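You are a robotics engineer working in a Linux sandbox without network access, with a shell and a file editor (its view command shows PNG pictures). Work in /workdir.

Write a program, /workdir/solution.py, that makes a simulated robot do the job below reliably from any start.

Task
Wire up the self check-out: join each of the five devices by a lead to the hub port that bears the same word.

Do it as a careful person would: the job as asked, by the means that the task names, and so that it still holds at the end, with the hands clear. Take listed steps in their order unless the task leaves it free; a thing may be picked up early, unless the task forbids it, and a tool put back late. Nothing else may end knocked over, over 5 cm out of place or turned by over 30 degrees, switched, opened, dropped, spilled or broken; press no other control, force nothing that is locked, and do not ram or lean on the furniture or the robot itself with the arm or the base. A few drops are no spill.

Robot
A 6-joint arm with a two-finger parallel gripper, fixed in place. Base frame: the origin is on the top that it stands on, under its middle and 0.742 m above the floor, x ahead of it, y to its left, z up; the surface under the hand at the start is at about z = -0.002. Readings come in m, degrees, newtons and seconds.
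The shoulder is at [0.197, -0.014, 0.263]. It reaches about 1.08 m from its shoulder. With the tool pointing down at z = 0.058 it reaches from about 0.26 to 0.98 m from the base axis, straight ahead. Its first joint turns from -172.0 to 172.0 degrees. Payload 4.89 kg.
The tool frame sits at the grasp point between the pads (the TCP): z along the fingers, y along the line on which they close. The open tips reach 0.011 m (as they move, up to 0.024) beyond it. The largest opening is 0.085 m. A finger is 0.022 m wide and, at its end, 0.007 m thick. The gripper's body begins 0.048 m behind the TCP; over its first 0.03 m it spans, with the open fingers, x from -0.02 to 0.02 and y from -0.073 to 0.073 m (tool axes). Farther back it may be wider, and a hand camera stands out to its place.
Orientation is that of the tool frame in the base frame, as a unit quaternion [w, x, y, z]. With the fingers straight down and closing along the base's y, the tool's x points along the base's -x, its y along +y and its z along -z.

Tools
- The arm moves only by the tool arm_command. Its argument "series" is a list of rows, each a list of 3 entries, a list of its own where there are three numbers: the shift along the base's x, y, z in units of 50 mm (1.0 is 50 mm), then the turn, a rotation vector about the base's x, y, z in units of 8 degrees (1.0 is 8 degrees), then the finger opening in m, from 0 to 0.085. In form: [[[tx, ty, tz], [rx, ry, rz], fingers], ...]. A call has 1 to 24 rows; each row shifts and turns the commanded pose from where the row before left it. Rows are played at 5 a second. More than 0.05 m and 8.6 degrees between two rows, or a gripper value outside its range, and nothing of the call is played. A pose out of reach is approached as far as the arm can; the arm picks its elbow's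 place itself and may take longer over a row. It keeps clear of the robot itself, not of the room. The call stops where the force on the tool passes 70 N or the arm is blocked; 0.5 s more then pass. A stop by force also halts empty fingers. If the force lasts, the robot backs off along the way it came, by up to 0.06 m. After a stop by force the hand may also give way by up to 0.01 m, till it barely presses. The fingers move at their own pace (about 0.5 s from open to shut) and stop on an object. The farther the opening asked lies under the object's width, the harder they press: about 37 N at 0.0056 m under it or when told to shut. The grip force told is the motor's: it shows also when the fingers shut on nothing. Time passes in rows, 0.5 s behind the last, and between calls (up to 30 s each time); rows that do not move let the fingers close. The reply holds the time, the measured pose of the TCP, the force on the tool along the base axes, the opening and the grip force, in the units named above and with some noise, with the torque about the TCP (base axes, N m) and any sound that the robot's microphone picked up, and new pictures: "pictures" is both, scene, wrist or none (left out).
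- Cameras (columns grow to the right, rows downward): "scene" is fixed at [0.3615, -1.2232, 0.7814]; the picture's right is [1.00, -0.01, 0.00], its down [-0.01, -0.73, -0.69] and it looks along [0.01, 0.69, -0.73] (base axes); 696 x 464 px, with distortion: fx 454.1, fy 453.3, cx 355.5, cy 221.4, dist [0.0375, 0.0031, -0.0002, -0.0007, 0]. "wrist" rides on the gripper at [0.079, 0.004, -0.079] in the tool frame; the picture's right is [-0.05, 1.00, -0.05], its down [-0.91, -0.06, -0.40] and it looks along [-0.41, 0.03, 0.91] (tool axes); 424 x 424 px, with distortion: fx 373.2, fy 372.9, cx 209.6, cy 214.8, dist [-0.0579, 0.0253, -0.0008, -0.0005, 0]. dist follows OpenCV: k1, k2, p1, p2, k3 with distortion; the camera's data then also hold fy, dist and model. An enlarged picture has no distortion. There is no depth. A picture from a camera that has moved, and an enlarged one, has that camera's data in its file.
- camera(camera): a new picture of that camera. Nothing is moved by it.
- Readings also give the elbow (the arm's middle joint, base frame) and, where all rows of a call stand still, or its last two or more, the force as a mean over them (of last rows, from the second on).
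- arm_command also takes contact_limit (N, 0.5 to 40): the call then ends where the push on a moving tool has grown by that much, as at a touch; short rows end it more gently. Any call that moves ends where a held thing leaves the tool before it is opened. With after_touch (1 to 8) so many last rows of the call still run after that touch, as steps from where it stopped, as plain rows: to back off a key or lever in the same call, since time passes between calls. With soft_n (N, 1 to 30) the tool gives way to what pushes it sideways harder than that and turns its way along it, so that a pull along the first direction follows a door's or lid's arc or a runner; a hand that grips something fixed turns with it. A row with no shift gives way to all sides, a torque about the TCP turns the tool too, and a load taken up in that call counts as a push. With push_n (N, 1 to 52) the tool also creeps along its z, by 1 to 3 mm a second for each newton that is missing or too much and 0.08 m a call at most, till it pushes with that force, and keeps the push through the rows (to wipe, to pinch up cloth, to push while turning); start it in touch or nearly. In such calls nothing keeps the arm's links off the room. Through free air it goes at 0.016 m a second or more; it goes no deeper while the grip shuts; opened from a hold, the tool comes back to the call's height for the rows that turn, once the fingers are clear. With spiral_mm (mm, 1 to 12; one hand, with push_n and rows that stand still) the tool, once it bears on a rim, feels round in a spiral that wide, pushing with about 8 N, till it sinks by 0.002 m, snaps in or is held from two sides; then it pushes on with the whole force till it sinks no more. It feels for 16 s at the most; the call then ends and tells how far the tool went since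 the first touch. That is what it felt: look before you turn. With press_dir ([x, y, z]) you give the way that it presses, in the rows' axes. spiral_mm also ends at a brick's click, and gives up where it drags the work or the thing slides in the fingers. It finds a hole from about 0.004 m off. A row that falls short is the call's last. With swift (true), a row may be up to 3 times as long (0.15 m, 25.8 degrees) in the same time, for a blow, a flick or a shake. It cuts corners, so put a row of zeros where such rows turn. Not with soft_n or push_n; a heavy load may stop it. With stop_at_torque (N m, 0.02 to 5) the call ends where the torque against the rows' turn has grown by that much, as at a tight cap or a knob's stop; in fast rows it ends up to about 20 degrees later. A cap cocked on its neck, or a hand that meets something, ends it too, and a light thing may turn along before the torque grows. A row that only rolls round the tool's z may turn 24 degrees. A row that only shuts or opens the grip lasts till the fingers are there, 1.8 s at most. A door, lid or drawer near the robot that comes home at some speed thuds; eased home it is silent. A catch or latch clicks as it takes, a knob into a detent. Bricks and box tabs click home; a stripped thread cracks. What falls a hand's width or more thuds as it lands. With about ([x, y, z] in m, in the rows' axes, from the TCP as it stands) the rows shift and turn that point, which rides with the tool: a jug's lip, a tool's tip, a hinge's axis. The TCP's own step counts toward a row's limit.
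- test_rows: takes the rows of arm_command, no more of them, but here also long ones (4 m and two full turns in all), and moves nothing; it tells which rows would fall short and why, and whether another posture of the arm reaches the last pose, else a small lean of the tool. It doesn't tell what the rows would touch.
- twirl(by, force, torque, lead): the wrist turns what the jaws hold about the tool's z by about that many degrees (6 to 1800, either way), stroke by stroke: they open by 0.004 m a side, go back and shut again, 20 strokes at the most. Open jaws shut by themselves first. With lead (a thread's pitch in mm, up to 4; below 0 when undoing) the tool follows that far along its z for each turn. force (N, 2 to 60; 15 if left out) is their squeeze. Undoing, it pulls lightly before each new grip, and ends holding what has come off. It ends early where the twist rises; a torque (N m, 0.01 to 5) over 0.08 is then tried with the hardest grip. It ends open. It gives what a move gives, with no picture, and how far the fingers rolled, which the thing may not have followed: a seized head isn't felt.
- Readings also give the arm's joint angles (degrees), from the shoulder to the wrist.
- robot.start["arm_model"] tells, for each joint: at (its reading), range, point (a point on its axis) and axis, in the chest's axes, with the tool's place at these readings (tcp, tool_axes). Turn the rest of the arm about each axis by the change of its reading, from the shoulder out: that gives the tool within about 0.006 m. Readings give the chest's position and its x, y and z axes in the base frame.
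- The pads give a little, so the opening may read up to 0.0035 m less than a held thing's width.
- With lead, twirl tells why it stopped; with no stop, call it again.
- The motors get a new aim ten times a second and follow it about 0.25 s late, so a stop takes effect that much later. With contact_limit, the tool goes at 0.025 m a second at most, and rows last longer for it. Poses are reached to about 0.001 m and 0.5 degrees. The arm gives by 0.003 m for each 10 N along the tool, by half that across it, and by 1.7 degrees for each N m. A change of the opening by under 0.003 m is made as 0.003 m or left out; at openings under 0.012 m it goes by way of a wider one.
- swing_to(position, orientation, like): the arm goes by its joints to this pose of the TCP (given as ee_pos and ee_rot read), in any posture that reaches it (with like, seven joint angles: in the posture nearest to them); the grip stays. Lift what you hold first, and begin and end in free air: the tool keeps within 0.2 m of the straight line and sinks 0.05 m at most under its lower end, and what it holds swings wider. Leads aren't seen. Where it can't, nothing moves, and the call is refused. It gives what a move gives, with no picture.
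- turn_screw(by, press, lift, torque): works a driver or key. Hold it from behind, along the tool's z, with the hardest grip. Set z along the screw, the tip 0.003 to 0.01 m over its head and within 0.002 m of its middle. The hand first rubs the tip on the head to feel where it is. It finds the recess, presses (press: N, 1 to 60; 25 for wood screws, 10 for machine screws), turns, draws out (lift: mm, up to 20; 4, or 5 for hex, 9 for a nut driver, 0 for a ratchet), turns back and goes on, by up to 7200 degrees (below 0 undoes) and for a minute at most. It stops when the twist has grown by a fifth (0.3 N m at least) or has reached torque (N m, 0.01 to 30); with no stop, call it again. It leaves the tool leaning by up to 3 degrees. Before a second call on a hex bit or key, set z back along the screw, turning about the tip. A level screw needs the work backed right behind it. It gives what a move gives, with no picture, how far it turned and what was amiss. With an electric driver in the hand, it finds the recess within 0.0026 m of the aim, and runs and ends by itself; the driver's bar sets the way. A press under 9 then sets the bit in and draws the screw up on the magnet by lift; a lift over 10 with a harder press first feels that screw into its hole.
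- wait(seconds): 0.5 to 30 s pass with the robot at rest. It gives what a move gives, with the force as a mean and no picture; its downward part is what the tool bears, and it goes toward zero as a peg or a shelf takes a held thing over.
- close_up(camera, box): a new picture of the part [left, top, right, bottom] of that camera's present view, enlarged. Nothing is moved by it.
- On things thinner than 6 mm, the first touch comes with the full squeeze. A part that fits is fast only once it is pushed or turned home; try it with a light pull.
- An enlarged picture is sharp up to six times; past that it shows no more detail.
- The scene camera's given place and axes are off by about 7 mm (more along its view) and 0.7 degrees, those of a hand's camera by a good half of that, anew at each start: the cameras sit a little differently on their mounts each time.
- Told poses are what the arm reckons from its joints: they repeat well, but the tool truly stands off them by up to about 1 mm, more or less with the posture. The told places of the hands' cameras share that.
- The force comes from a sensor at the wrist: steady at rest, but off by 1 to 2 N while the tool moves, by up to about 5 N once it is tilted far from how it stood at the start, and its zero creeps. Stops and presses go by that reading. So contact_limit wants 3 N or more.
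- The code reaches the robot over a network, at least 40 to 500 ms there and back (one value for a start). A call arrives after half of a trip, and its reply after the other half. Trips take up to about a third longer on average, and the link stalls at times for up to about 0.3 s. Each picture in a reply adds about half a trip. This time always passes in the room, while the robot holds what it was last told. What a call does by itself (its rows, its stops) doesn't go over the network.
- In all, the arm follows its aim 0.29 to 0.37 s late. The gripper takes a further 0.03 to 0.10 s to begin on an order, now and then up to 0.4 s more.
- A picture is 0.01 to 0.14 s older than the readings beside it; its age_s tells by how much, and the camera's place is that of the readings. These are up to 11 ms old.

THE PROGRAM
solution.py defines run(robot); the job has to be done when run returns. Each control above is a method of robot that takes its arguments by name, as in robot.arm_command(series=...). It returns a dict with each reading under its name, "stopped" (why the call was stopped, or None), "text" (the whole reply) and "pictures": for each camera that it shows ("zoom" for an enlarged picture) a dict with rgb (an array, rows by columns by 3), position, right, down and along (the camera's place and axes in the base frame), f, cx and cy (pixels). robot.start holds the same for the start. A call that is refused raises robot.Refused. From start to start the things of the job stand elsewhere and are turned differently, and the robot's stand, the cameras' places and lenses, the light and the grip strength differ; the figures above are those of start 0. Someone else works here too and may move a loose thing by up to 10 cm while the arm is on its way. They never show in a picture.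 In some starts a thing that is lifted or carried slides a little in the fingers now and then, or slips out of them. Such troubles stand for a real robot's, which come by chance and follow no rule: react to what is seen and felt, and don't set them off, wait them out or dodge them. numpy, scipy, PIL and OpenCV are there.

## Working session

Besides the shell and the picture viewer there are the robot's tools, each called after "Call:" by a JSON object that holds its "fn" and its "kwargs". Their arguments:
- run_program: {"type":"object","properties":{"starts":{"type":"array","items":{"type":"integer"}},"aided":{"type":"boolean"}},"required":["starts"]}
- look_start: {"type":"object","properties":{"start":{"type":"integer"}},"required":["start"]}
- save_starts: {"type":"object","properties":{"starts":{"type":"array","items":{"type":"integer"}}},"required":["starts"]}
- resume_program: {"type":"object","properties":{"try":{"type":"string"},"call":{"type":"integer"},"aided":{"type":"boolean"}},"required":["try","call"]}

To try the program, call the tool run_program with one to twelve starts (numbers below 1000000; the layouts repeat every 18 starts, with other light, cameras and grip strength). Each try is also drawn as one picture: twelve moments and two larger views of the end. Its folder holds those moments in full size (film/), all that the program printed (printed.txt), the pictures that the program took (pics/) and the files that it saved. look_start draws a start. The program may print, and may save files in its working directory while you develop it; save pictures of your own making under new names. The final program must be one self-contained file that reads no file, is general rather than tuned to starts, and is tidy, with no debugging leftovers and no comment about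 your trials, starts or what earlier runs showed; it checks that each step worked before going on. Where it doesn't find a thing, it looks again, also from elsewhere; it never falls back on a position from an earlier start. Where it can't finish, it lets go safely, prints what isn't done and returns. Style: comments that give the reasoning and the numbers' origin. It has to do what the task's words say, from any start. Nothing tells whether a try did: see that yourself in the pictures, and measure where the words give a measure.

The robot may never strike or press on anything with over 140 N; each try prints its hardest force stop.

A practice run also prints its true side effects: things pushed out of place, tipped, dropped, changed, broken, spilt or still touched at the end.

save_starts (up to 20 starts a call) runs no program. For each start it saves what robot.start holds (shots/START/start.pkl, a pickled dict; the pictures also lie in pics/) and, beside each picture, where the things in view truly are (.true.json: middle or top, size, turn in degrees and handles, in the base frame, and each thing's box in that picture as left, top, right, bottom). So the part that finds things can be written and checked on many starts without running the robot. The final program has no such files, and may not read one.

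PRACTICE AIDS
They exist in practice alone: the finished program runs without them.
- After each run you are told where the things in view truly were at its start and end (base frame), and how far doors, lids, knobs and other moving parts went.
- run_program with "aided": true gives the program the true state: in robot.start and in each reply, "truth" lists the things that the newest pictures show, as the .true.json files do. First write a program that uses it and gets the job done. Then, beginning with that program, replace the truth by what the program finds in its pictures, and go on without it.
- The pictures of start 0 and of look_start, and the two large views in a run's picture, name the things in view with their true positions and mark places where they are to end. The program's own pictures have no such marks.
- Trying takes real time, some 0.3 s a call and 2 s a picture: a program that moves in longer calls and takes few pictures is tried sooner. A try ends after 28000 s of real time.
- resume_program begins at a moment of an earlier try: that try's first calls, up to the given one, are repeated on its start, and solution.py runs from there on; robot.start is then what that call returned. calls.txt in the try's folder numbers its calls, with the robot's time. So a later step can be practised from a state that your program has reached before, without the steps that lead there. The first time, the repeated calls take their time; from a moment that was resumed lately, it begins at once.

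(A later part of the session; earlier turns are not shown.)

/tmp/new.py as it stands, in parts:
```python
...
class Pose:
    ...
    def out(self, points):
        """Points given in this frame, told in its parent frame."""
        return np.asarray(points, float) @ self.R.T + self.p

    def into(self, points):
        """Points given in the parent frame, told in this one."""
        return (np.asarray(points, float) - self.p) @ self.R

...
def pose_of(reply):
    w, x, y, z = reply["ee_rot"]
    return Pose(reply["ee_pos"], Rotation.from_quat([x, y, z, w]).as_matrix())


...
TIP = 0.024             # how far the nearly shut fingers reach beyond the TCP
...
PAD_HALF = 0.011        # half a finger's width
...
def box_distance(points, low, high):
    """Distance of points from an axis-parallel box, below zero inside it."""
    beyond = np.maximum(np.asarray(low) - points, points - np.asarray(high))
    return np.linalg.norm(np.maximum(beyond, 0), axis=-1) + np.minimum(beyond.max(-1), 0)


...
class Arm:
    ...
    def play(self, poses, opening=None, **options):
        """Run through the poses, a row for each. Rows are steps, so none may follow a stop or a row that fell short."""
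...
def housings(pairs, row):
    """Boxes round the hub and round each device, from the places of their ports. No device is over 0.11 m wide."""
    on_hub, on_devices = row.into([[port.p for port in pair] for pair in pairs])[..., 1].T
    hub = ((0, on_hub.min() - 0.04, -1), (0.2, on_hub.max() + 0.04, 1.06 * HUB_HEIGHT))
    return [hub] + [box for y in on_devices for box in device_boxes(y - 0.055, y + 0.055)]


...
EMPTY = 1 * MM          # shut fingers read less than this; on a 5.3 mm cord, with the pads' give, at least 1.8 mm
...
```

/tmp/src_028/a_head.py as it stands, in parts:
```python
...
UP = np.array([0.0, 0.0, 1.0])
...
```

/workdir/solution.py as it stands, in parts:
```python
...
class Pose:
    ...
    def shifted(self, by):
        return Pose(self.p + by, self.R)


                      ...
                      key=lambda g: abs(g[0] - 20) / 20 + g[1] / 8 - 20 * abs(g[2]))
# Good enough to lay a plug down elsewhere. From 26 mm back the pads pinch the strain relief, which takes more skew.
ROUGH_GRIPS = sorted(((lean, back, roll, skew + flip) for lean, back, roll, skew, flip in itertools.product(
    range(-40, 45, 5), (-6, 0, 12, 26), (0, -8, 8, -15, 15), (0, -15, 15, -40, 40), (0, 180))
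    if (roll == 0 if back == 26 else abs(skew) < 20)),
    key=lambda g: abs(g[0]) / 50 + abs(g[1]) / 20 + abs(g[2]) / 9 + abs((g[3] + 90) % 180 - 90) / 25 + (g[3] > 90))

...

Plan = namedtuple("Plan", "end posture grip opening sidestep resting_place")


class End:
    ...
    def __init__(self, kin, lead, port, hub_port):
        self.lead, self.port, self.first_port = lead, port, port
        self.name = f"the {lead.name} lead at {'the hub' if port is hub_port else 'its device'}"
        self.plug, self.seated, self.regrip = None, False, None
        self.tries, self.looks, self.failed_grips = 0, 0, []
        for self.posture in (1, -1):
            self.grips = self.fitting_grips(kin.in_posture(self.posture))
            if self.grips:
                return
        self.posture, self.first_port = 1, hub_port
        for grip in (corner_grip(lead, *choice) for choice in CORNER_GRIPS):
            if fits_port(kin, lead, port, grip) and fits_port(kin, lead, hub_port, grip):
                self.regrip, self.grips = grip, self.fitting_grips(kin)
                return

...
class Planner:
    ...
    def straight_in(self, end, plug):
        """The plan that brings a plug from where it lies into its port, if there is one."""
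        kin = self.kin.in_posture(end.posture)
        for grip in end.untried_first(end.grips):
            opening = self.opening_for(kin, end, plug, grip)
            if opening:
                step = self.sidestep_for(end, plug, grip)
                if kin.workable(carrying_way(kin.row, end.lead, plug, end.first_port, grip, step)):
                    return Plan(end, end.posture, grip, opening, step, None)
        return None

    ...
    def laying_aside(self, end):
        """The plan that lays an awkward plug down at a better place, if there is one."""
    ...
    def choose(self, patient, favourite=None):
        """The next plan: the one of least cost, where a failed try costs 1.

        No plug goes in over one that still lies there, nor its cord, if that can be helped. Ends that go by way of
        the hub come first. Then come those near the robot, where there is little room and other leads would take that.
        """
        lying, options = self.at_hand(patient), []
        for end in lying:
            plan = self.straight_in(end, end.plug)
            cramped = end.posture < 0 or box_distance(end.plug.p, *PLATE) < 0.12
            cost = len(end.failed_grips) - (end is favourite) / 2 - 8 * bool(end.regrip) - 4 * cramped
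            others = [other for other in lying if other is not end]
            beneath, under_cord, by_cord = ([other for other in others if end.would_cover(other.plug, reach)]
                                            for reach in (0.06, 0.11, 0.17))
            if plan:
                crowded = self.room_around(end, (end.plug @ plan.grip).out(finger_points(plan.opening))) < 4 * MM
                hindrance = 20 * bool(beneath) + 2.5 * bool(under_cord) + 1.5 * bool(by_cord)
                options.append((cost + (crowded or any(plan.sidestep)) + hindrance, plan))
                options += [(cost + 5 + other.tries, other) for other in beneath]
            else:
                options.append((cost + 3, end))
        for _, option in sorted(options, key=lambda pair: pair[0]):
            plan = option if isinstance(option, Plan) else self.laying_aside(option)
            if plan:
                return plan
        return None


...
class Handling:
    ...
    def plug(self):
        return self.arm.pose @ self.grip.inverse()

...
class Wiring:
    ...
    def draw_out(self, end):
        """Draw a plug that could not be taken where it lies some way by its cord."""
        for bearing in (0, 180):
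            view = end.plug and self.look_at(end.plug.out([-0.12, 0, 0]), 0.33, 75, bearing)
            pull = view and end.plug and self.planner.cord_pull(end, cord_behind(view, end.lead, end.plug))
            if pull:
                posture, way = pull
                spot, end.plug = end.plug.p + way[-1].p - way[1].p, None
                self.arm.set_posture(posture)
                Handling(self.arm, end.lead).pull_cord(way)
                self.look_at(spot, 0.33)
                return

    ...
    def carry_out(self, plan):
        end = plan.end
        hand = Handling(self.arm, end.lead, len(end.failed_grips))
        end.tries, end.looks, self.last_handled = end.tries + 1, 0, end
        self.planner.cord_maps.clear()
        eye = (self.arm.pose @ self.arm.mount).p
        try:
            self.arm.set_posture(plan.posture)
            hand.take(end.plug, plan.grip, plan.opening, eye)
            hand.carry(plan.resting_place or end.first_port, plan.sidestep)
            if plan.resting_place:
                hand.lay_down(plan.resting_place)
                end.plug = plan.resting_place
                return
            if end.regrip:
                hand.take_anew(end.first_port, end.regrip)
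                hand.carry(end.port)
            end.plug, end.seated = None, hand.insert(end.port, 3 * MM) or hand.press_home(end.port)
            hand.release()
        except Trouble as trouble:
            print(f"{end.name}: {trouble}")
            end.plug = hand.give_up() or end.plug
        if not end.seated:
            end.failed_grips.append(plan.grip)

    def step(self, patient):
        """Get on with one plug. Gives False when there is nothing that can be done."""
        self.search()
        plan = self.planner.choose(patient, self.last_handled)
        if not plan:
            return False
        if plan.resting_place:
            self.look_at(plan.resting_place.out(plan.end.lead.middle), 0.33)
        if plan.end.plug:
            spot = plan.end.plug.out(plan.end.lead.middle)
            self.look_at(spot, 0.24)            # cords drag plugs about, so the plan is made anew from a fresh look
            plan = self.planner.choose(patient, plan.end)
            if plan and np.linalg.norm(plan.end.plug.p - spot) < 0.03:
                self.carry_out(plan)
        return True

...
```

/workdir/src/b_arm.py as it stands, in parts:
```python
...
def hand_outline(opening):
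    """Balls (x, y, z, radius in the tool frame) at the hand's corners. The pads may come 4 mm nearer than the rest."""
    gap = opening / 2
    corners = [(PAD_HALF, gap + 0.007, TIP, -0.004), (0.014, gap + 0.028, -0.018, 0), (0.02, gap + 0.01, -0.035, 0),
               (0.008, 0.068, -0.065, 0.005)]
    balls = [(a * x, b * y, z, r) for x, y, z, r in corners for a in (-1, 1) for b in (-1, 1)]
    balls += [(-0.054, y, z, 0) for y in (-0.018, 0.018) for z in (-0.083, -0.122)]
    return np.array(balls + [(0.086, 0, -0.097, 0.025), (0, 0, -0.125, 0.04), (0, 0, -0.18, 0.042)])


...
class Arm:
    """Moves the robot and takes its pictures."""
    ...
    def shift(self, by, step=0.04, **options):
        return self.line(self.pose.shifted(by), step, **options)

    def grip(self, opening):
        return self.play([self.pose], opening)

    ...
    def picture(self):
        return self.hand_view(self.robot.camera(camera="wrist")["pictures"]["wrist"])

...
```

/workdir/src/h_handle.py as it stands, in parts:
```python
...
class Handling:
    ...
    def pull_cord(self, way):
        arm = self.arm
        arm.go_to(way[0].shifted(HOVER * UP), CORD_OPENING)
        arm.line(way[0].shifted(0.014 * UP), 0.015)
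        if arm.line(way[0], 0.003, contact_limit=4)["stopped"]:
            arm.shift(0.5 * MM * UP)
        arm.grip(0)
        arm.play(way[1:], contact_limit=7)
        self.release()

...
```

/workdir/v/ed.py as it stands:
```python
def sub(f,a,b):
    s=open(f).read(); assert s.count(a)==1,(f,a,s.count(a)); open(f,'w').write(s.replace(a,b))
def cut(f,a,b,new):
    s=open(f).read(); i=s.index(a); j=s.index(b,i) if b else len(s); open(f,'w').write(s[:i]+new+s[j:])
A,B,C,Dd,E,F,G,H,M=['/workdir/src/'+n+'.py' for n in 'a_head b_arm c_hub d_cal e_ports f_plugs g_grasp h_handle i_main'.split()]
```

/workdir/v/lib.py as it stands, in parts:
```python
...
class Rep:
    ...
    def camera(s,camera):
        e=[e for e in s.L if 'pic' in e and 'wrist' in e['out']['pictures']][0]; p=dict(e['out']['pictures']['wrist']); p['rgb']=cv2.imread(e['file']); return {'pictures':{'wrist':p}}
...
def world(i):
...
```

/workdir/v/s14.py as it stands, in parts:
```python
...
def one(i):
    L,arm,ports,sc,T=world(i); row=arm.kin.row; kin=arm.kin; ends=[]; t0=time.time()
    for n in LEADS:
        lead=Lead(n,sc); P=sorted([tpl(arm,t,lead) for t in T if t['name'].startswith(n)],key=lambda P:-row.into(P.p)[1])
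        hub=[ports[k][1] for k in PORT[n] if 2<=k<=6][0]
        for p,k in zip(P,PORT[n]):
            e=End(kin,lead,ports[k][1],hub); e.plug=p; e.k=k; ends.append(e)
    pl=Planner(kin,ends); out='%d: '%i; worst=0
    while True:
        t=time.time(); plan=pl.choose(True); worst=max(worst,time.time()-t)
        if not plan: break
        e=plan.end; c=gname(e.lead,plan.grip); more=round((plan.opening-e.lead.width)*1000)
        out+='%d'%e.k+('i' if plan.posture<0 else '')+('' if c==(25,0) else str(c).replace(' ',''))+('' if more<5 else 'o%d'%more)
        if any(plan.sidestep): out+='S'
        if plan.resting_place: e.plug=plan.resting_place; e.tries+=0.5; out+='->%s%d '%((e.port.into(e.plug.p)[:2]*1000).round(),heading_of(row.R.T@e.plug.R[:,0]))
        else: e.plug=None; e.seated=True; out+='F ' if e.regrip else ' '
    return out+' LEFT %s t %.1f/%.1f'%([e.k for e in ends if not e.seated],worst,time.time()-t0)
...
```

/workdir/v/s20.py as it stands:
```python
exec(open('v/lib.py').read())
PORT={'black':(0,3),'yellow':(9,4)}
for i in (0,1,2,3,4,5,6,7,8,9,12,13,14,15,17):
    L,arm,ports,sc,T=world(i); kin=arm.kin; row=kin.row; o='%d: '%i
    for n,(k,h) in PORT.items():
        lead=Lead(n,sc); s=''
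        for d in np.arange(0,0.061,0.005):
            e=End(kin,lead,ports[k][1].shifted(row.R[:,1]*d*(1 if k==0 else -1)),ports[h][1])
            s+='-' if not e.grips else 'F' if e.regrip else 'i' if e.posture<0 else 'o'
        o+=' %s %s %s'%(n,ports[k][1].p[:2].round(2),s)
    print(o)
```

View /workdir/v/a.png

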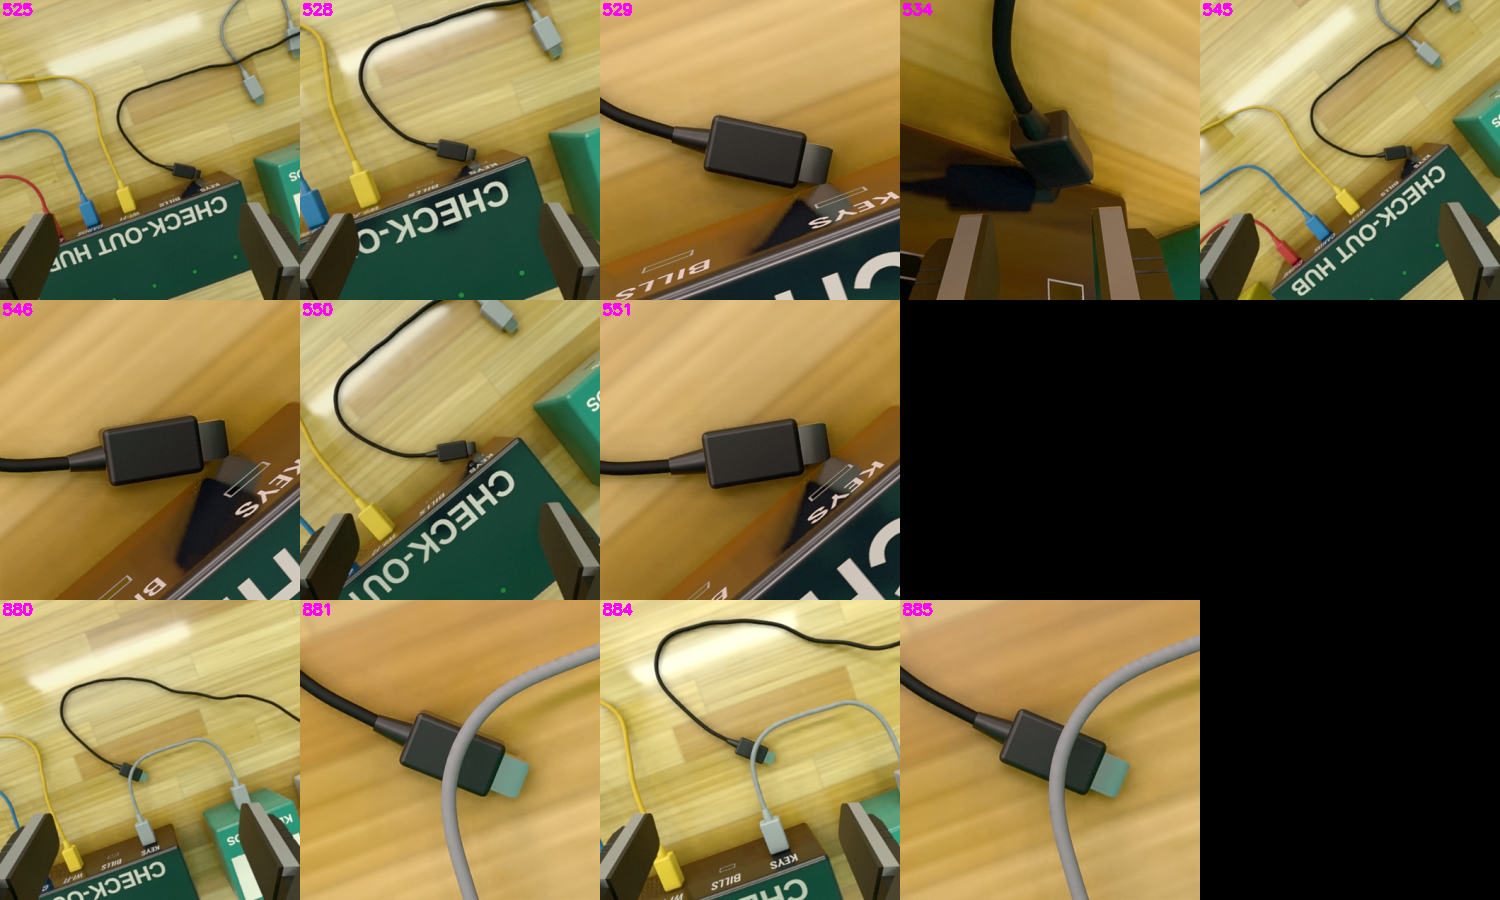

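```bash
cd /workdir && export OMP_NUM_THREADS=1 && python3 - <<'E'
exec(open('v/ed.py').read())
sub(G,'''which takes more skew.
''','''which takes more skew.
# Rolled pads stand higher, so their lowest corner must lie on the body: from 12 mm back, that allows little lean.
''')
sub(G,'''    if (roll == 0 if back == 26 else abs(skew) < 20)),
''','''    if (roll == 0 if back == 26 else abs(skew) < 20) and not (roll and back == 12 and abs(lean) > 5)),
''')
sub(G,'''Plan = namedtuple("Plan", "end posture grip opening sidestep resting_place")
''','''# With a resting place, the plug is laid down there. With no grip, it is drawn out by its cord.
Plan = namedtuple("Plan", "end posture grip opening sidestep resting_place", defaults=[None] * 5)
''')
sub(G,"Plan(end, end.posture, grip, opening, step, None)","Plan(end, end.posture, grip, opening, step)")
sub(G,"self.tries, self.looks, self.failed_grips = 0, 0, []","self.tries, self.looks, self.failed_grips, self.drawn_out = 0, 0, [], False")
sub(G,'''self.laying_aside(option)
            if plan:
                return plan
''','''self.laying_aside(option)
            if plan or not option.drawn_out:
                return plan or Plan(option)
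''')
sub(M,'''        """Draw a plug that could not be taken where it lies some way by its cord."""
''','''        """Draw a plug that cannot be taken where it lies some way by its cord."""
        end.drawn_out = True
''')
sub(M,'''            end.failed_grips.append(plan.grip)
''','''            end.failed_grips.append(plan.grip)
            if not hand.taken_at and len(end.failed_grips) > 1:     # perhaps another lead hangs across it
                self.draw_out(end)
''')
sub(M,'''            if plan and np.linalg.norm(plan.end.plug.p - spot) < 0.03:
''','''            if plan and not plan.grip:
                self.draw_out(plan.end)
            elif plan and np.linalg.norm(plan.end.plug.p - spot) < 0.03:
''')
sub('v/s14.py',"        e=plan.end; c=","        if not plan.grip: plan.end.drawn_out=True; out+='%dDRAW '%plan.end.k; plan.end.plug=plan.end.plug.shifted(-0.07*row.R[:,0]); continue\n        e=plan.end; c=")
E
cat src/*.py > solution.py; awk 'length>120' solution.py | wc -l; python3 v/s14.py | grep -E "DRAW|^10:|LEFT \[[0-9]"
```

```text
0
10: 7 5 6 8 0 4 9(15,0) 3DRAW 3 2 1  LEFT [] t 5.3/6.1
```

Call:
{"fn": "run_program", "kwargs": {"starts": [50014,51004,52012,53002]}}

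```text
start 50014: the program ran to its end; ended at 783 s after 655 calls; force stops 0; side effects: none; picture: runs/047_start50014/film.png
truly, at the start (base frame, m): grey lead middle [0.769, -0.269, -0.007]; grey plug middle [0.744, -0.356, -0.004], turned -171.0 degrees; grey plug middle [0.807, -0.313, -0.004], turned 168.0 degrees; black lead middle [0.701, -0.298, -0.006]; black plug middle [0.622, -0.43, -0.004], turned -114.0 degrees; black plug middle [0.917, -0.307, -0.004], turned -145.0 degrees; yellow lead middle [0.386, -0.234, -0.007]; yellow plug middle [0.59, -0.369, -0.003], turned 159.0 degrees; yellow plug middle [0.086, -0.329, -0.003], turned 133.0 degrees; blue lead middle [0.403, -0.268, -0.007]; blue plug middle [0.482, -0.342, -0.003], turned 127.0 degrees; blue plug middle [0.272, -0.378, -0.003], turned 174.0 degrees; red lead middle [0.398, -0.291, -0.007]; red plug middle [0.447, -0.335, -0.004], turned -176.0 degrees; red plug middle [0.367, -0.368, -0.004], turned -180.0 degrees
truly, at the end (base frame, m): grey lead middle [0.7, -0.365, 0.024]; grey plug middle [0.64, -0.43, 0.03], turned -180.0 degrees; grey plug middle [0.762, -0.429, 0.03], turned -180.0 degrees; black lead middle [0.747, -0.318, 0.005]; black plug middle [0.594, -0.43, 0.03], turned -180.0 degrees; black plug middle [0.902, -0.428, 0.03], turned -180.0 degrees; yellow lead middle [0.339, -0.29, 0.002]; yellow plug middle [0.547, -0.432, 0.029], turned -179.0 degrees; yellow plug middle [0.127, -0.435, 0.03], turned -180.0 degrees; blue lead middle [0.367, -0.336, 0.007]; blue plug middle [0.5, -0.433, 0.03], turned -180.0 degrees; blue plug middle [0.245, -0.435, 0.03], turned -180.0 degrees; red lead middle [0.4, -0.375, 0.025]; red plug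 middle [0.453, -0.433, 0.03], turned -179.0 degrees; red plug middle [0.349, -0.433, 0.03], turned 180.0 degrees
the black lead at the hub: a finger came down on something
the black lead at the hub: a finger came down on something
All five leads are plugged in at both ends.

start 51004: the program ran to its end; ended at 1006 s after 749 calls; force stops 0; side effects: none; picture: runs/047_start51004/film.png
truly, at the start (base frame, m): grey lead middle [0.769, -0.269, -0.007]; grey plug middle [0.744, -0.356, -0.004], turned -171.0 degrees; grey plug middle [0.807, -0.313, -0.004], turned 168.0 degrees; black lead middle [0.701, -0.298, -0.006]; black plug middle [0.622, -0.43, -0.004], turned -114.0 degrees; black plug middle [0.917, -0.307, -0.004], turned -145.0 degrees; yellow lead middle [0.386, -0.234, -0.007]; yellow plug middle [0.59, -0.369, -0.003], turned 159.0 degrees; yellow plug middle [0.086, -0.329, -0.003], turned 133.0 degrees; blue lead middle [0.403, -0.268, -0.007]; blue plug middle [0.482, -0.342, -0.003], turned 127.0 degrees; blue plug middle [0.272, -0.378, -0.003], turned 174.0 degrees; red lead middle [0.398, -0.291, -0.007]; red plug middle [0.447, -0.335, -0.004], turned -176.0 degrees; red plug middle [0.367, -0.368, -0.004], turned -180.0 degrees
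truly, at the end (base frame, m): grey lead middle [0.7, -0.366, 0.021]; grey plug middle [0.64, -0.43, 0.03], turned -180.0 degrees; grey plug middle [0.762, -0.429, 0.03], turned -180.0 degrees; black lead middle [0.765, -0.341, 0.011]; black plug middle [0.593, -0.43, 0.029], turned -178.0 degrees; black plug middle [0.902, -0.428, 0.029], turned -180.0 degrees; yellow lead middle [0.341, -0.289, 0.002]; yellow plug middle [0.546, -0.432, 0.029], turned -178.0 degrees; yellow plug middle [0.127, -0.435, 0.03], turned -180.0 degrees; blue lead middle [0.367, -0.336, 0.008]; blue plug middle [0.5, -0.433, 0.03], turned -180.0 degrees; blue plug middle [0.245, -0.435, 0.03], turned -179.0 degrees; red lead middle [0.4, -0.375, 0.026]; red plug middle [0.453, -0.433, 0.03], turned -180.0 degrees; red plug middle [0.349, -0.433, 0.03], turned 180.0 degrees
the black lead at the hub: the plug slipped out of the fingers
the black lead at the hub: the fingers shut on nothing
the grey lead at its device: a finger came down on something
the grey lead at its device: a finger came down on something
All five leads are plugged in at both ends.

start 52012: the program ran to its end; ended at 1622 s after 1624 calls; force stops 0; side effects: none; picture: runs/047_start52012/film.png
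truly, at the start (base frame, m): grey lead middle [0.769, -0.269, -0.007]; grey plug middle [0.744, -0.357, -0.004], turned -171.0 degrees; grey plug middle [0.807, -0.313, -0.004], turned 168.0 degrees; black lead middle [0.701, -0.299, -0.006]; black plug middle [0.622, -0.43, -0.004], turned -115.0 degrees; black plug middle [0.917, -0.307, -0.004], turned -145.0 degrees; yellow lead middle [0.386, -0.234, -0.007]; yellow plug middle [0.59, -0.369, -0.003], turned 159.0 degrees; yellow plug middle [0.086, -0.329, -0.003], turned 133.0 degrees; blue lead middle [0.403, -0.269, -0.007]; blue plug middle [0.482, -0.342, -0.003], turned 127.0 degrees; blue plug middle [0.272, -0.378, -0.003], turned 173.0 degrees; red lead middle [0.398, -0.291, -0.007]; red plug middle [0.447, -0.335, -0.004], turned -176.0 degrees; red plug middle [0.367, -0.368, -0.004], turned -180.0 degrees
truly, at the end (base frame, m): grey lead middle [0.699, -0.367, 0.032]; grey plug middle [0.641, -0.429, 0.029], turned 179.0 degrees; grey plug middle [0.76, -0.428, 0.029], turned -175.0 degrees; black lead middle [0.76, -0.364, 0.007]; black plug middle [0.756, -0.432, -0.001], turned -78.0 degrees; black plug middle [0.902, -0.428, 0.029], turned -180.0 degrees; yellow lead middle [0.341, -0.289, 0.002]; yellow plug middle [0.546, -0.432, 0.029], turned -178.0 degrees; yellow plug middle [0.127, -0.435, 0.03], turned -180.0 degrees; blue lead middle [0.367, -0.336, 0.006]; blue plug middle [0.5, -0.433, 0.03], turned -180.0 degrees; blue plug middle [0.245, -0.435, 0.029], turned -180.0 degrees; red lead middle [0.4, -0.375, 0.025]; red plug middle [0.453, -0.434, 0.03], turned -179.0 degrees; red plug middle [0.349, -0.433, 0.03], turned 180.0 degrees
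the black lead at the hub: the plug slipped out of the fingers
the black lead at the hub: a finger came down on something
the grey lead at its device: a finger came down on something
the grey lead at its device: a finger came down on something
the grey lead at the hub: the plug sits askew in the fingers
the grey lead at the hub: the plug sits askew in the fingers
the grey lead at the hub: the plug does not go into its port
the grey lead at the hub: the fingers shut on nothing
Not done: the black lead at the hub.

start 53002: the program ran to its end; ended at 948 s after 826 calls; force stops 0; side effects: none; picture: runs/047_start53002/film.png
truly, at the start (base frame, m): grey lead middle [0.769, -0.269, -0.007]; grey plug middle [0.744, -0.356, -0.004], turned -171.0 degrees; grey plug middle [0.807, -0.313, -0.004], turned 168.0 degrees; black lead middle [0.701, -0.298, -0.006]; black plug middle [0.622, -0.43, -0.004], turned -114.0 degrees; black plug middle [0.917, -0.307, -0.004], turned -145.0 degrees; yellow lead middle [0.386, -0.234, -0.007]; yellow plug middle [0.59, -0.369, -0.003], turned 159.0 degrees; yellow plug middle [0.086, -0.329, -0.003], turned 133.0 degrees; blue lead middle [0.403, -0.268, -0.007]; blue plug middle [0.482, -0.342, -0.003], turned 127.0 degrees; blue plug middle [0.272, -0.378, -0.003], turned 174.0 degrees; red lead middle [0.398, -0.291, -0.007]; red plug middle [0.447, -0.335, -0.004], turned -176.0 degrees; red plug middle [0.367, -0.368, -0.004], turned -180.0 degrees
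truly, at the end (base frame, m): grey lead middle [0.7, -0.365, 0.024]; grey plug middle [0.64, -0.43, 0.03], turned 180.0 degrees; grey plug middle [0.762, -0.429, 0.03], turned -179.0 degrees; black lead middle [0.743, -0.32, 0.004]; black plug middle [0.593, -0.43, 0.03], turned -178.0 degrees; black plug middle [0.902, -0.428, 0.029], turned 179.0 degrees; yellow lead middle [0.341, -0.289, 0.002]; yellow plug middle [0.547, -0.432, 0.029], turned -179.0 degrees; yellow plug middle [0.127, -0.435, 0.03], turned -180.0 degrees; blue lead middle [0.367, -0.336, 0.007]; blue plug middle [0.5, -0.432, 0.029], turned -180.0 degrees; blue plug middle [0.245, -0.435, 0.03], turned -179.0 degrees; red lead middle [0.4, -0.375, 0.025]; red plug middle [0.453, -0.433, 0.03], turned -179.0 degrees; red plug middle [0.349, -0.433, 0.03], turned 180.0 degrees
the black lead at the hub: the plug slipped out of the fingers
the black lead at the hub: a finger came down on something
the grey lead at its device: a finger came down on something
the grey lead at its device: a finger came down on something
the black lead at the hub: the plug slipped out of the fingers
All five leads are plugged in at both ends.
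```

```bash
cd /workdir && export OMP_NUM_THREADS=1 && cat > v/ow.py <<'E'
# whole wrist pictures of a run in a range
import sys,glob,cv2,numpy as np,os
d='/workdir/runs/'+sys.argv[1]; lo,hi,S=map(int,sys.argv[2:5]); ims=[]
for f in sorted(glob.glob(d+'/pics/*wrist.png'),key=lambda f:int(os.path.basename(f).split('_')[0])):
    n=int(os.path.basename(f).split('_')[0])
    if lo<=n<=hi:
        im=cv2.resize(cv2.imread(f),(S,S),interpolation=cv2.INTER_AREA); cv2.putText(im,str(n),(2,14),0,0.5,(255,0,255),2); ims.append(im)
n=1600//S; ims=ims[:4*n]; ims+=[ims[0]*0]*(-len(ims)%n)
cv2.imwrite('/workdir/v/a.png',np.vstack([np.hstack(ims[k:k+n]) for k in range(0,len(ims),n)]))
E
python3 v/ow.py 047_start52012 520 1300 200
```

```text
(no output)
```

View /workdir/v/a.png

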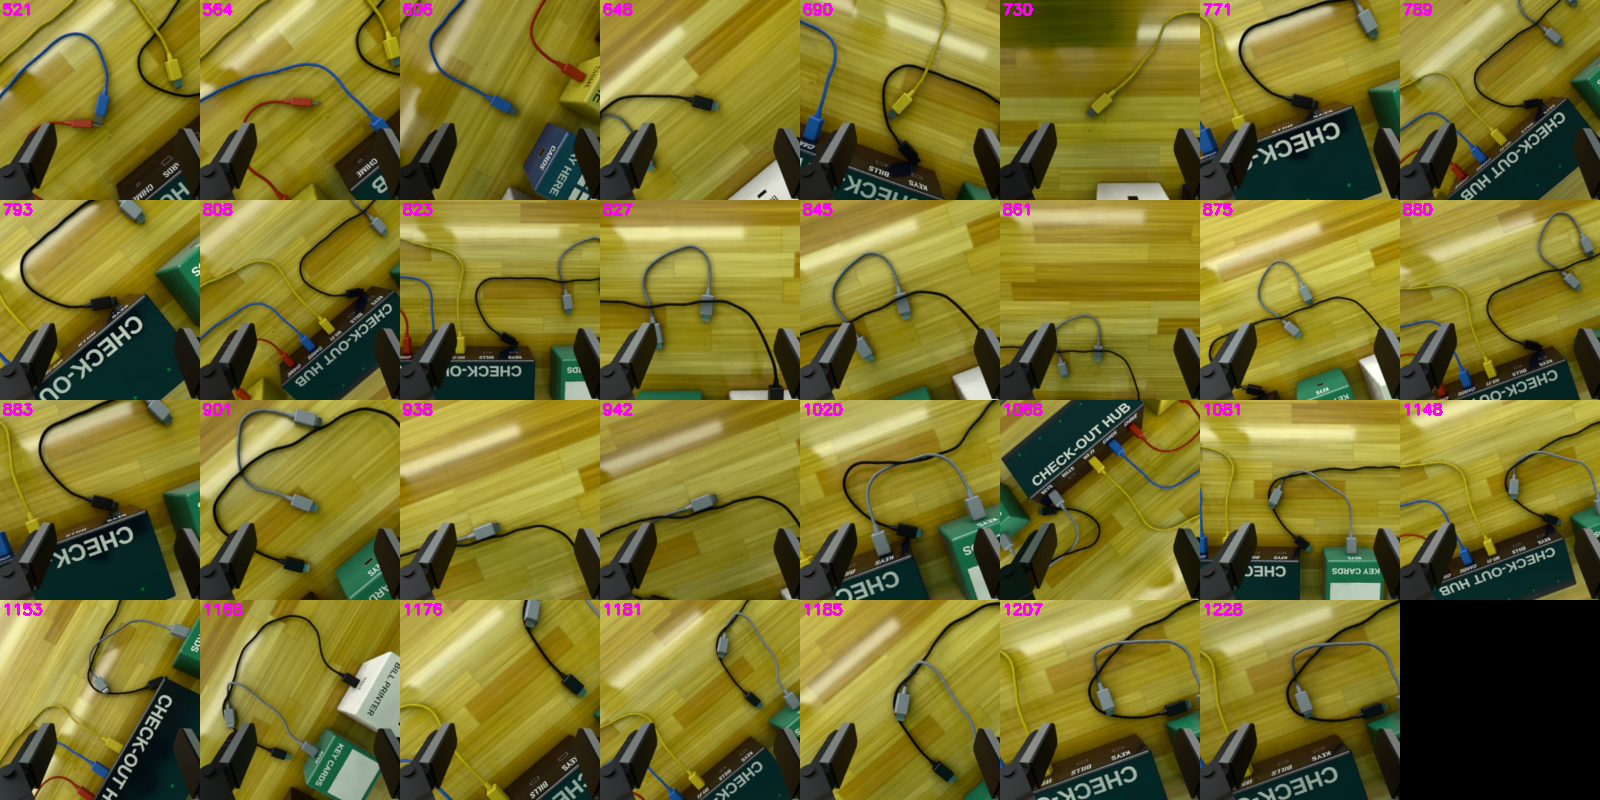

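```bash
cd /workdir && cat > v/cn.py <<'E'
# calls after given picture numbers: cn.py RUNDIR count n...
import glob,os,sys
d='/workdir/runs/'+sys.argv[1]
calls=[l.split() for l in open(d+'/calls.txt')]
pc=[c for c in calls if c[3] in('camera','close_up')]
fs=sorted(glob.glob(d+'/pics/*.png'),key=lambda f:int(os.path.basename(f).split('_')[0]))[2:]
for c,f in zip(pc,fs):
    n=os.path.basename(f).split('_')[0]
    if n in sys.argv[3:]: print(n,[x[0]+' '+x[1]+' '+x[3][:4] for x in calls[int(c[0])-1:int(c[0])+int(sys.argv[2])]])
E
python3 v/cn.py 047_start52012 16 808 883; cat dev/mf.sh; wc -l dev/*.py; cat dev/log.py | head -50
```

```text
808 ['757 662.6 came', '758 664.0 clos', '759 664.8 test', '760 668.5 arm_', '761 669.8 arm_', '762 671.1 arm_', '763 672.0 arm_', '764 673.2 arm_', '765 677.5 arm_', '766 678.6 arm_', '767 679.9 arm_', '768 681.2 arm_', '769 681.3 test', '770 683.6 arm_', '771 683.6 came', '772 685.0 clos', '773 685.8 test']
883 ['829 752.3 came', '830 754.0 clos', '831 756.7 test', '832 760.8 arm_', '833 762.1 arm_', '834 762.2 clos', '835 763.3 arm_', '836 764.2 arm_', '837 765.9 arm_', '838 767.1 arm_', '839 772.9 arm_', '840 775.9 arm_', '841 777.0 arm_', '842 778.3 arm_', '843 779.7 arm_', '844 779.8 test', '845 782.9 arm_']
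#!/bin/bash
cd /workdir; (cat src/*.py dev/log.py; echo "STATE=None"; cat dev/t.py) > solution.py; python3 -c "import solution"
   38 dev/base.py
   22 dev/e1.py
   13 dev/e10.py
   31 dev/e2.py
   37 dev/e3.py
   18 dev/e4.py
   34 dev/e5.py
   17 dev/e6.py
   27 dev/e7.py
   29 dev/e8.py
   21 dev/e9.py
   20 dev/log.py
    1 dev/model.py
    4 dev/probe.py
    6 dev/state.py
   80 dev/t.py
   37 dev/x.py
  435 total

import pickle, time, traceback
class Logged:
    def __init__(s,robot):
        s._r=robot; s.start=robot.start; s.Refused=robot.Refused; s.log=[]; s.n=0; s.npic=len(robot.start['pictures']); s.tag=''
        s.log.append(dict(call=0,name='start',tag='',out=s._strip(robot.start)))
    def _strip(s,o):
        o=dict(o); o['pictures']={c:{k:v for k,v in p.items() if k!='rgb'} for c,p in o.get('pictures',{}).items()}; return o
    def __getattr__(s,name):
        def f(**k):
            o=getattr(s._r,name)(**k); s.n+=1
            e=dict(call=s.n,name=name,args=k,tag=s.tag,out=s._strip(o))
            for c,p in o.get('pictures',{}).items():
                e['pic']=s.npic; s.npic+=1
            s.log.append(e); s.last=o
            return o
        return f
    def mark(s,tag,**k):
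        s.tag=tag; s.log.append(dict(call=s.n,name='mark',tag=tag,data=k))
    def save(s): pickle.dump(s.log,open('log.pkl','wb'))
```

```bash
cd /workdir && cat > solution.py <<'E'
def run(robot):
    s=robot.start
    print(s.get("stopped")); print(s.get("text")[:520])
    robot.camera(camera="wrist")
E
```

```text
(no output)
```

Call:
{"fn": "resume_program", "kwargs": {"try": "047_start52012", "call": 765}}

```text
start 52012: the program ran to its end; ended at 678 s after 1 calls; force stops 0; side effects: none; picture: runs/048_start52012/film.png
truly, at the start (base frame, m): grey lead middle [0.769, -0.269, -0.007]; grey plug middle [0.744, -0.357, -0.004], turned -171.0 degrees; grey plug middle [0.807, -0.313, -0.004], turned 168.0 degrees; black lead middle [0.701, -0.299, -0.006]; black plug middle [0.622, -0.43, -0.004], turned -115.0 degrees; black plug middle [0.917, -0.307, -0.004], turned -145.0 degrees; yellow lead middle [0.386, -0.234, -0.007]; yellow plug middle [0.59, -0.369, -0.003], turned 159.0 degrees; yellow plug middle [0.086, -0.329, -0.003], turned 133.0 degrees; blue lead middle [0.403, -0.269, -0.007]; blue plug middle [0.482, -0.342, -0.003], turned 127.0 degrees; blue plug middle [0.272, -0.378, -0.003], turned 173.0 degrees; red lead middle [0.398, -0.291, -0.007]; red plug middle [0.447, -0.335, -0.004], turned -176.0 degrees; red plug middle [0.367, -0.368, -0.004], turned -180.0 degrees
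truly, at the end (base frame, m): grey lead middle [0.769, -0.27, -0.007]; grey plug middle [0.743, -0.356, -0.004], turned -169.0 degrees; grey plug middle [0.815, -0.315, -0.004], turned 174.0 degrees; black lead middle [0.723, -0.337, 0.001]; black plug middle [0.63, -0.429, -0.004], turned -119.0 degrees; black plug middle [0.901, -0.429, 0.03], turned -179.0 degrees; yellow lead middle [0.341, -0.289, 0.002]; yellow plug middle [0.546, -0.432, 0.029], turned -178.0 degrees; yellow plug middle [0.127, -0.435, 0.03], turned -180.0 degrees; blue lead middle [0.367, -0.336, 0.006]; blue plug middle [0.245, -0.435, 0.029], turned -180.0 degrees; red lead middle [0.4, -0.375, 0.025]; red plug middle [0.453, -0.434, 0.03], turned -179.0 degrees; red plug middle [0.349, -0.433, 0.03], turned 180.0 degrees
None
clock: 677.5
ee_pos: [0.5696, -0.3282, 0.0228]
ee_rot: [0.001, 0.408, 0.913, -0.002]
ft_force: [0.0, -0.9, 0.8]
torque: [0.11, 0.0, 0.01]
grip_width: 0.0
grip_force: 24.6
joint angles: [-45.5, 39.7, 0.0, 106.4, 146.3, 90.2, 2.7]
elbow: [0.2551, -0.189, 0.5901]
joints allow a turn about the tool's z of: [170.0, -170.0]
chest position: [0.0, -0.0001, 0.2629]
chest axes: [[1.0, 0.0, 0.0], [0.0, 1.0, 0.0], [0.0, 0.0, 1.0]]
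```

```bash
cd /workdir && cp /tmp/solution_045.py solution.py && python3 -c "
import cv2,glob,numpy as np
a=cv2.imread(sorted(glob.glob('runs/048_*/pics/*wrist.png'))[-1]); b=cv2.imread('runs/047_start52012/pics/808_wrist.png'); c=cv2.imread('runs/047_start52012/pics/823_wrist.png')
cv2.imwrite('v/a.png',np.hstack([b,a,c]))"
```

```text
(no output)
```

View /workdir/v/a.png

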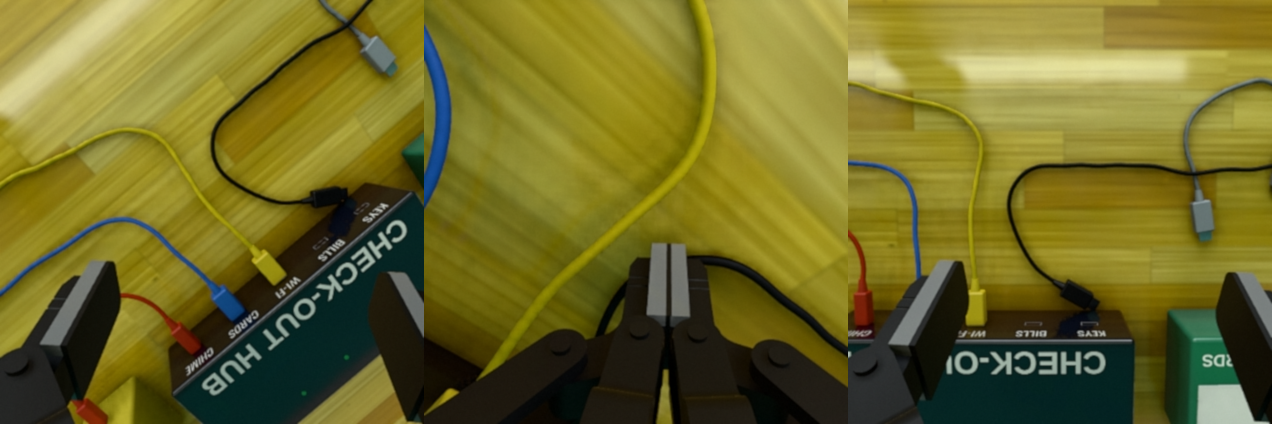

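```bash
cd /workdir && (cat src/a_head.py src/b_arm.py; cat <<'E'

def run(robot):
    arm=Arm(robot)
    def show(t,r): print(t,r["stopped"] and r["stopped"][:40],arm.pose.p.round(4),arm.width,arm.force)
    show("start",robot.start|{"stopped":None})
    r=arm.shift(-0.014*UP,0.003,contact_limit=4); show("down",r)
    if r["stopped"]: show("up",arm.shift(0.0005*UP))
    arm.picture(); show("grip",arm.grip(0)); arm.picture()
    show("lift",arm.shift(0.009*UP,contact_limit=7)); arm.picture()
E
) > solution.py
```

```text
(no output)
```

Call:
{"fn": "resume_program", "kwargs": {"try": "047_start52012", "call": 761}}

```text
start 52012: the program ran to its end; ended at 675 s after 8 calls; force stops 0; side effects: the hand isn't clear of co black lead a; picture: runs/049_start52012/film.png
truly, at the start (base frame, m): grey lead middle [0.769, -0.269, -0.007]; grey plug middle [0.744, -0.357, -0.004], turned -171.0 degrees; grey plug middle [0.807, -0.313, -0.004], turned 168.0 degrees; black lead middle [0.701, -0.299, -0.006]; black plug middle [0.622, -0.43, -0.004], turned -115.0 degrees; black plug middle [0.917, -0.307, -0.004], turned -145.0 degrees; yellow lead middle [0.386, -0.234, -0.007]; yellow plug middle [0.59, -0.369, -0.003], turned 159.0 degrees; yellow plug middle [0.086, -0.329, -0.003], turned 133.0 degrees; blue lead middle [0.403, -0.269, -0.007]; blue plug middle [0.482, -0.342, -0.003], turned 127.0 degrees; blue plug middle [0.272, -0.378, -0.003], turned 173.0 degrees; red lead middle [0.398, -0.291, -0.007]; red plug middle [0.447, -0.335, -0.004], turned -176.0 degrees; red plug middle [0.367, -0.368, -0.004], turned -180.0 degrees
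truly, at the end (base frame, m): grey lead middle [0.769, -0.27, -0.007]; grey plug middle [0.743, -0.356, -0.004], turned -169.0 degrees; grey plug middle [0.815, -0.315, -0.004], turned 174.0 degrees; black lead middle [0.723, -0.337, 0.001]; black plug middle [0.63, -0.429, -0.004], turned -119.0 degrees; black plug middle [0.901, -0.429, 0.03], turned -179.0 degrees; yellow lead middle [0.341, -0.289, 0.002]; yellow plug middle [0.546, -0.432, 0.029], turned -178.0 degrees; yellow plug middle [0.127, -0.435, 0.03], turned -180.0 degrees; blue lead middle [0.367, -0.336, 0.006]; blue plug middle [0.5, -0.433, 0.03], turned -180.0 degrees; blue plug middle [0.245, -0.435, 0.029], turned -180.0 degrees; red lead middle [0.4, -0.375, 0.025]; red plug middle [0.453, -0.434, 0.03], turned -179.0 degrees; red plug middle [0.349, -0.433, 0.03], turned 180.0 degrees
start None [ 0.5948 -0.4058  0.0282] 0.0161 [0.1 0.3 1. ]
down stopped in row 3: the force on the tool  [ 0.5948 -0.4055  0.026 ] 0.0161 [-0.1  0.5  0.4]
up None [ 0.5948 -0.4056  0.0263] 0.0161 [0.  0.9 0.4]
grip None [ 0.5949 -0.4057  0.0274] 0.0 [0.2 0.  0.1]
lift None [ 0.5949 -0.4057  0.0355] 0.0 [0.5 0.  0.5]
```

```bash
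cd /workdir && cp /tmp/solution_045.py solution.py && python3 -c "
import cv2,glob,numpy as np
cv2.imwrite('v/a.png',np.hstack([cv2.imread(f)[124:,90:390] for f in sorted(glob.glob('runs/049_*/pics/*wrist.png'))[-4:]]))"
```

```text
(no output)
```

View /workdir/v/a.png

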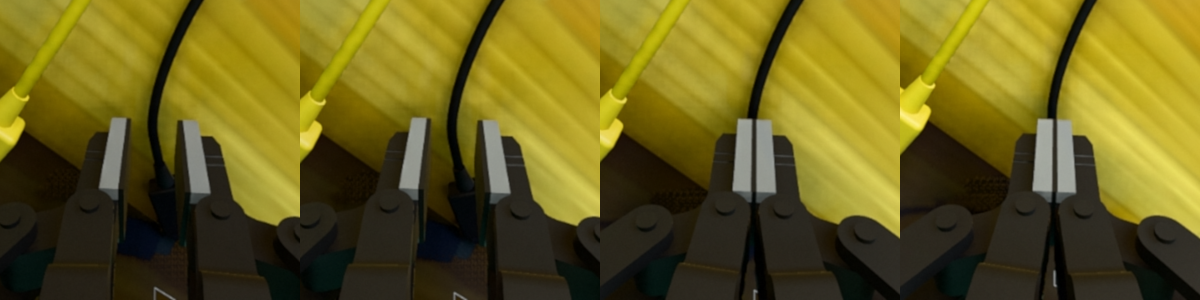

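```bash
cd /workdir && export OMP_NUM_THREADS=1 && python3 v/s14.py | sed 's/ t .*//' > /tmp/s14_before.txt; python3 - <<'E'
exec(open('v/lib.py').read())
L,arm,ports,sc,T=world(10); row=arm.kin.row
P=pose_of({"ee_pos":[0.5948,-0.4055,0.026],"ee_rot":[0.001,0.408,0.913,-0.002]})
a,b=np.array((0.014,0.036,-0.018,0)),np.array((0.008,0.068,-0.065,0.005))
print(sc,row.into(P.p))
for c in np.linspace(a,b,9):
    pts=np.array([(i*c[0],j*c[1],c[2]) for i in(-1,1) for j in(-1,1)]); loc=row.into(P.out(pts))
    print(c,((box_distance(loc,(0,-.13,-1),(.1,.13,0.07*sc)).min()-c[3])*1000).round(1),((box_distance(loc,*arm.kin.housings[0]).min()-c[3])*1000).round(1))
E
```

```text
0.9735934685593329 [-0.039  0.048  0.036]
[ 0.014  0.036 -0.018  0.   ] 5.1 5.1
[ 0.013  0.04  -0.024  0.001] 2.4 2.4
[ 0.013  0.044 -0.03   0.001] -0.3 -0.3
[ 0.012  0.048 -0.036  0.002] 1.6 -3.0
[ 0.011  0.052 -0.041  0.003] 6.8 0.8
[ 0.01   0.056 -0.047  0.003] 12.1 6.0
[ 0.009  0.06  -0.053  0.004] 17.3 11.3
[ 0.009  0.064 -0.059  0.004] 22.6 16.5
[ 0.008  0.068 -0.065  0.005] 27.8 21.7
```

```bash
cd /workdir && export OMP_NUM_THREADS=1 && python3 - <<'E'
exec(open('v/ed.py').read())
sub(B,'''    corners = [(PAD_HALF, gap + 0.007, TIP, -0.004), (0.014, gap + 0.028, -0.018, 0), (0.02, gap + 0.01, -0.035, 0),
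               (0.008, 0.068, -0.065, 0.005)]
''','''    # A finger's slanting outer link has balls all along it, since a housing's edge may meet it anywhere.
    link = np.linspace((0.014, gap + 0.028, -0.018, 0), (0.008, 0.068, -0.065, 0.005), 6)
    corners = [(PAD_HALF, gap + 0.007, TIP, -0.004), (0.02, gap + 0.01, -0.035, 0), *link]
''')
sub(H,'''        arm.play(way[1:], contact_limit=7)
''','''        if arm.width > EMPTY:
            arm.play(way[1:], contact_limit=7)
        else:
            print(f"the {self.lead.name} lead: the fingers missed its cord")
''')
E
cat src/*.py > solution.py; awk 'length>120' solution.py | wc -l; python3 v/s14.py > /tmp/s14_t.txt; sed 's/ t .*//' /tmp/s14_t.txt | diff /tmp/s14_before.txt -; sed 's/.* t //' /tmp/s14_t.txt | tr '\n' ' '; python3 v/s20.py | awk '{print $1,$5,$6,$NF}' | tr '\n' ';'
```

```text
0
6c6
< 5: 9(-15,0,0,0)->[-70.  22.]0 1 6 7 3 2 9(15,0) 8(0,0)->[-101.  -30.]24 8(5,6) 0(0,0,8,15)o13->[-40. -53.]0 0 4(20,0,-8,0)o6->[-70. -14.]0 5 4  LEFT []
---
> 5: 9(-15,0,0,0)->[-70.  22.]0 1 6 7 3 2 9(15,0) 8(0,0)->[-101.  -30.]24 8(5,6) 0(5,0,8,15)o13->[-40. -53.]0 0 4(20,0,-8,0)o6->[-70. -14.]0 5 4  LEFT []
14c14
< 13: 9(0,0,-8,0)o6->[-39.  23.]25 9i(0,10) 1 2 7 5 8 0 3 4 6(5,0,15,0)o6->[-40. -16.]-24 6  LEFT []
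---
> 13: 9(0,0,-8,0)o6->[-39.  23.]25 9i(0,10) 1 2 7 5 8 0 3 4 6(15,0,15,15)o9->[-40. -16.]-24 6  LEFT []
6.5/7.3 3.2/4.0 1.4/2.2 5.5/6.2 1.6/3.8 3.2/13.8 0.1/0.7 3.4/7.8 4.5/8.6 1.9/2.8 6.0/6.9 1.6/7.2 4.3/7.0 1.7/3.7 2.1/2.8 3.3/7.4 0.1/0.7 1.9/2.5 0: -0.09] ooooooooooooo FFFFFFFFFFFFF;1: -0.17] ooooooooooooo oooFFFFFFFFFF;2: -0.5 ] ooooooiiFFFFF;3: -0.63] ooooFFFFFFFFF FFFFFFFFFFFFF;4: -0.6 ] oooFFFFiiFFFF;5: -0.49] ooooooooFFFFF oooiiiiiiFFFF;6: -0.63] ooooooFFFFFFF FFFFFFFFFFFFF;7: -0.38] ooFFFFFFFFFFF ooooooooooooo;8: -0.14] ooooooooooooo FFFFFFFFFFF--;9: -0.12] iiiiiiiiiiiii ooooFFFFFFFFF;12: -0.11] iiiiiiiiiiiii ooFFFFFFFFFFF;13: -0.56] oooooFFFFFFFF iiiFFFFFFFFFF;14: -0.16] iiiiiiiiiiiii FFFFFFFFFFFFF;15: -0.11] iiiiiiiiiiiii FFFFFFFFFFFFF;17: -0.44] ooFFFFFFFFFFF oooooooooooii;
```

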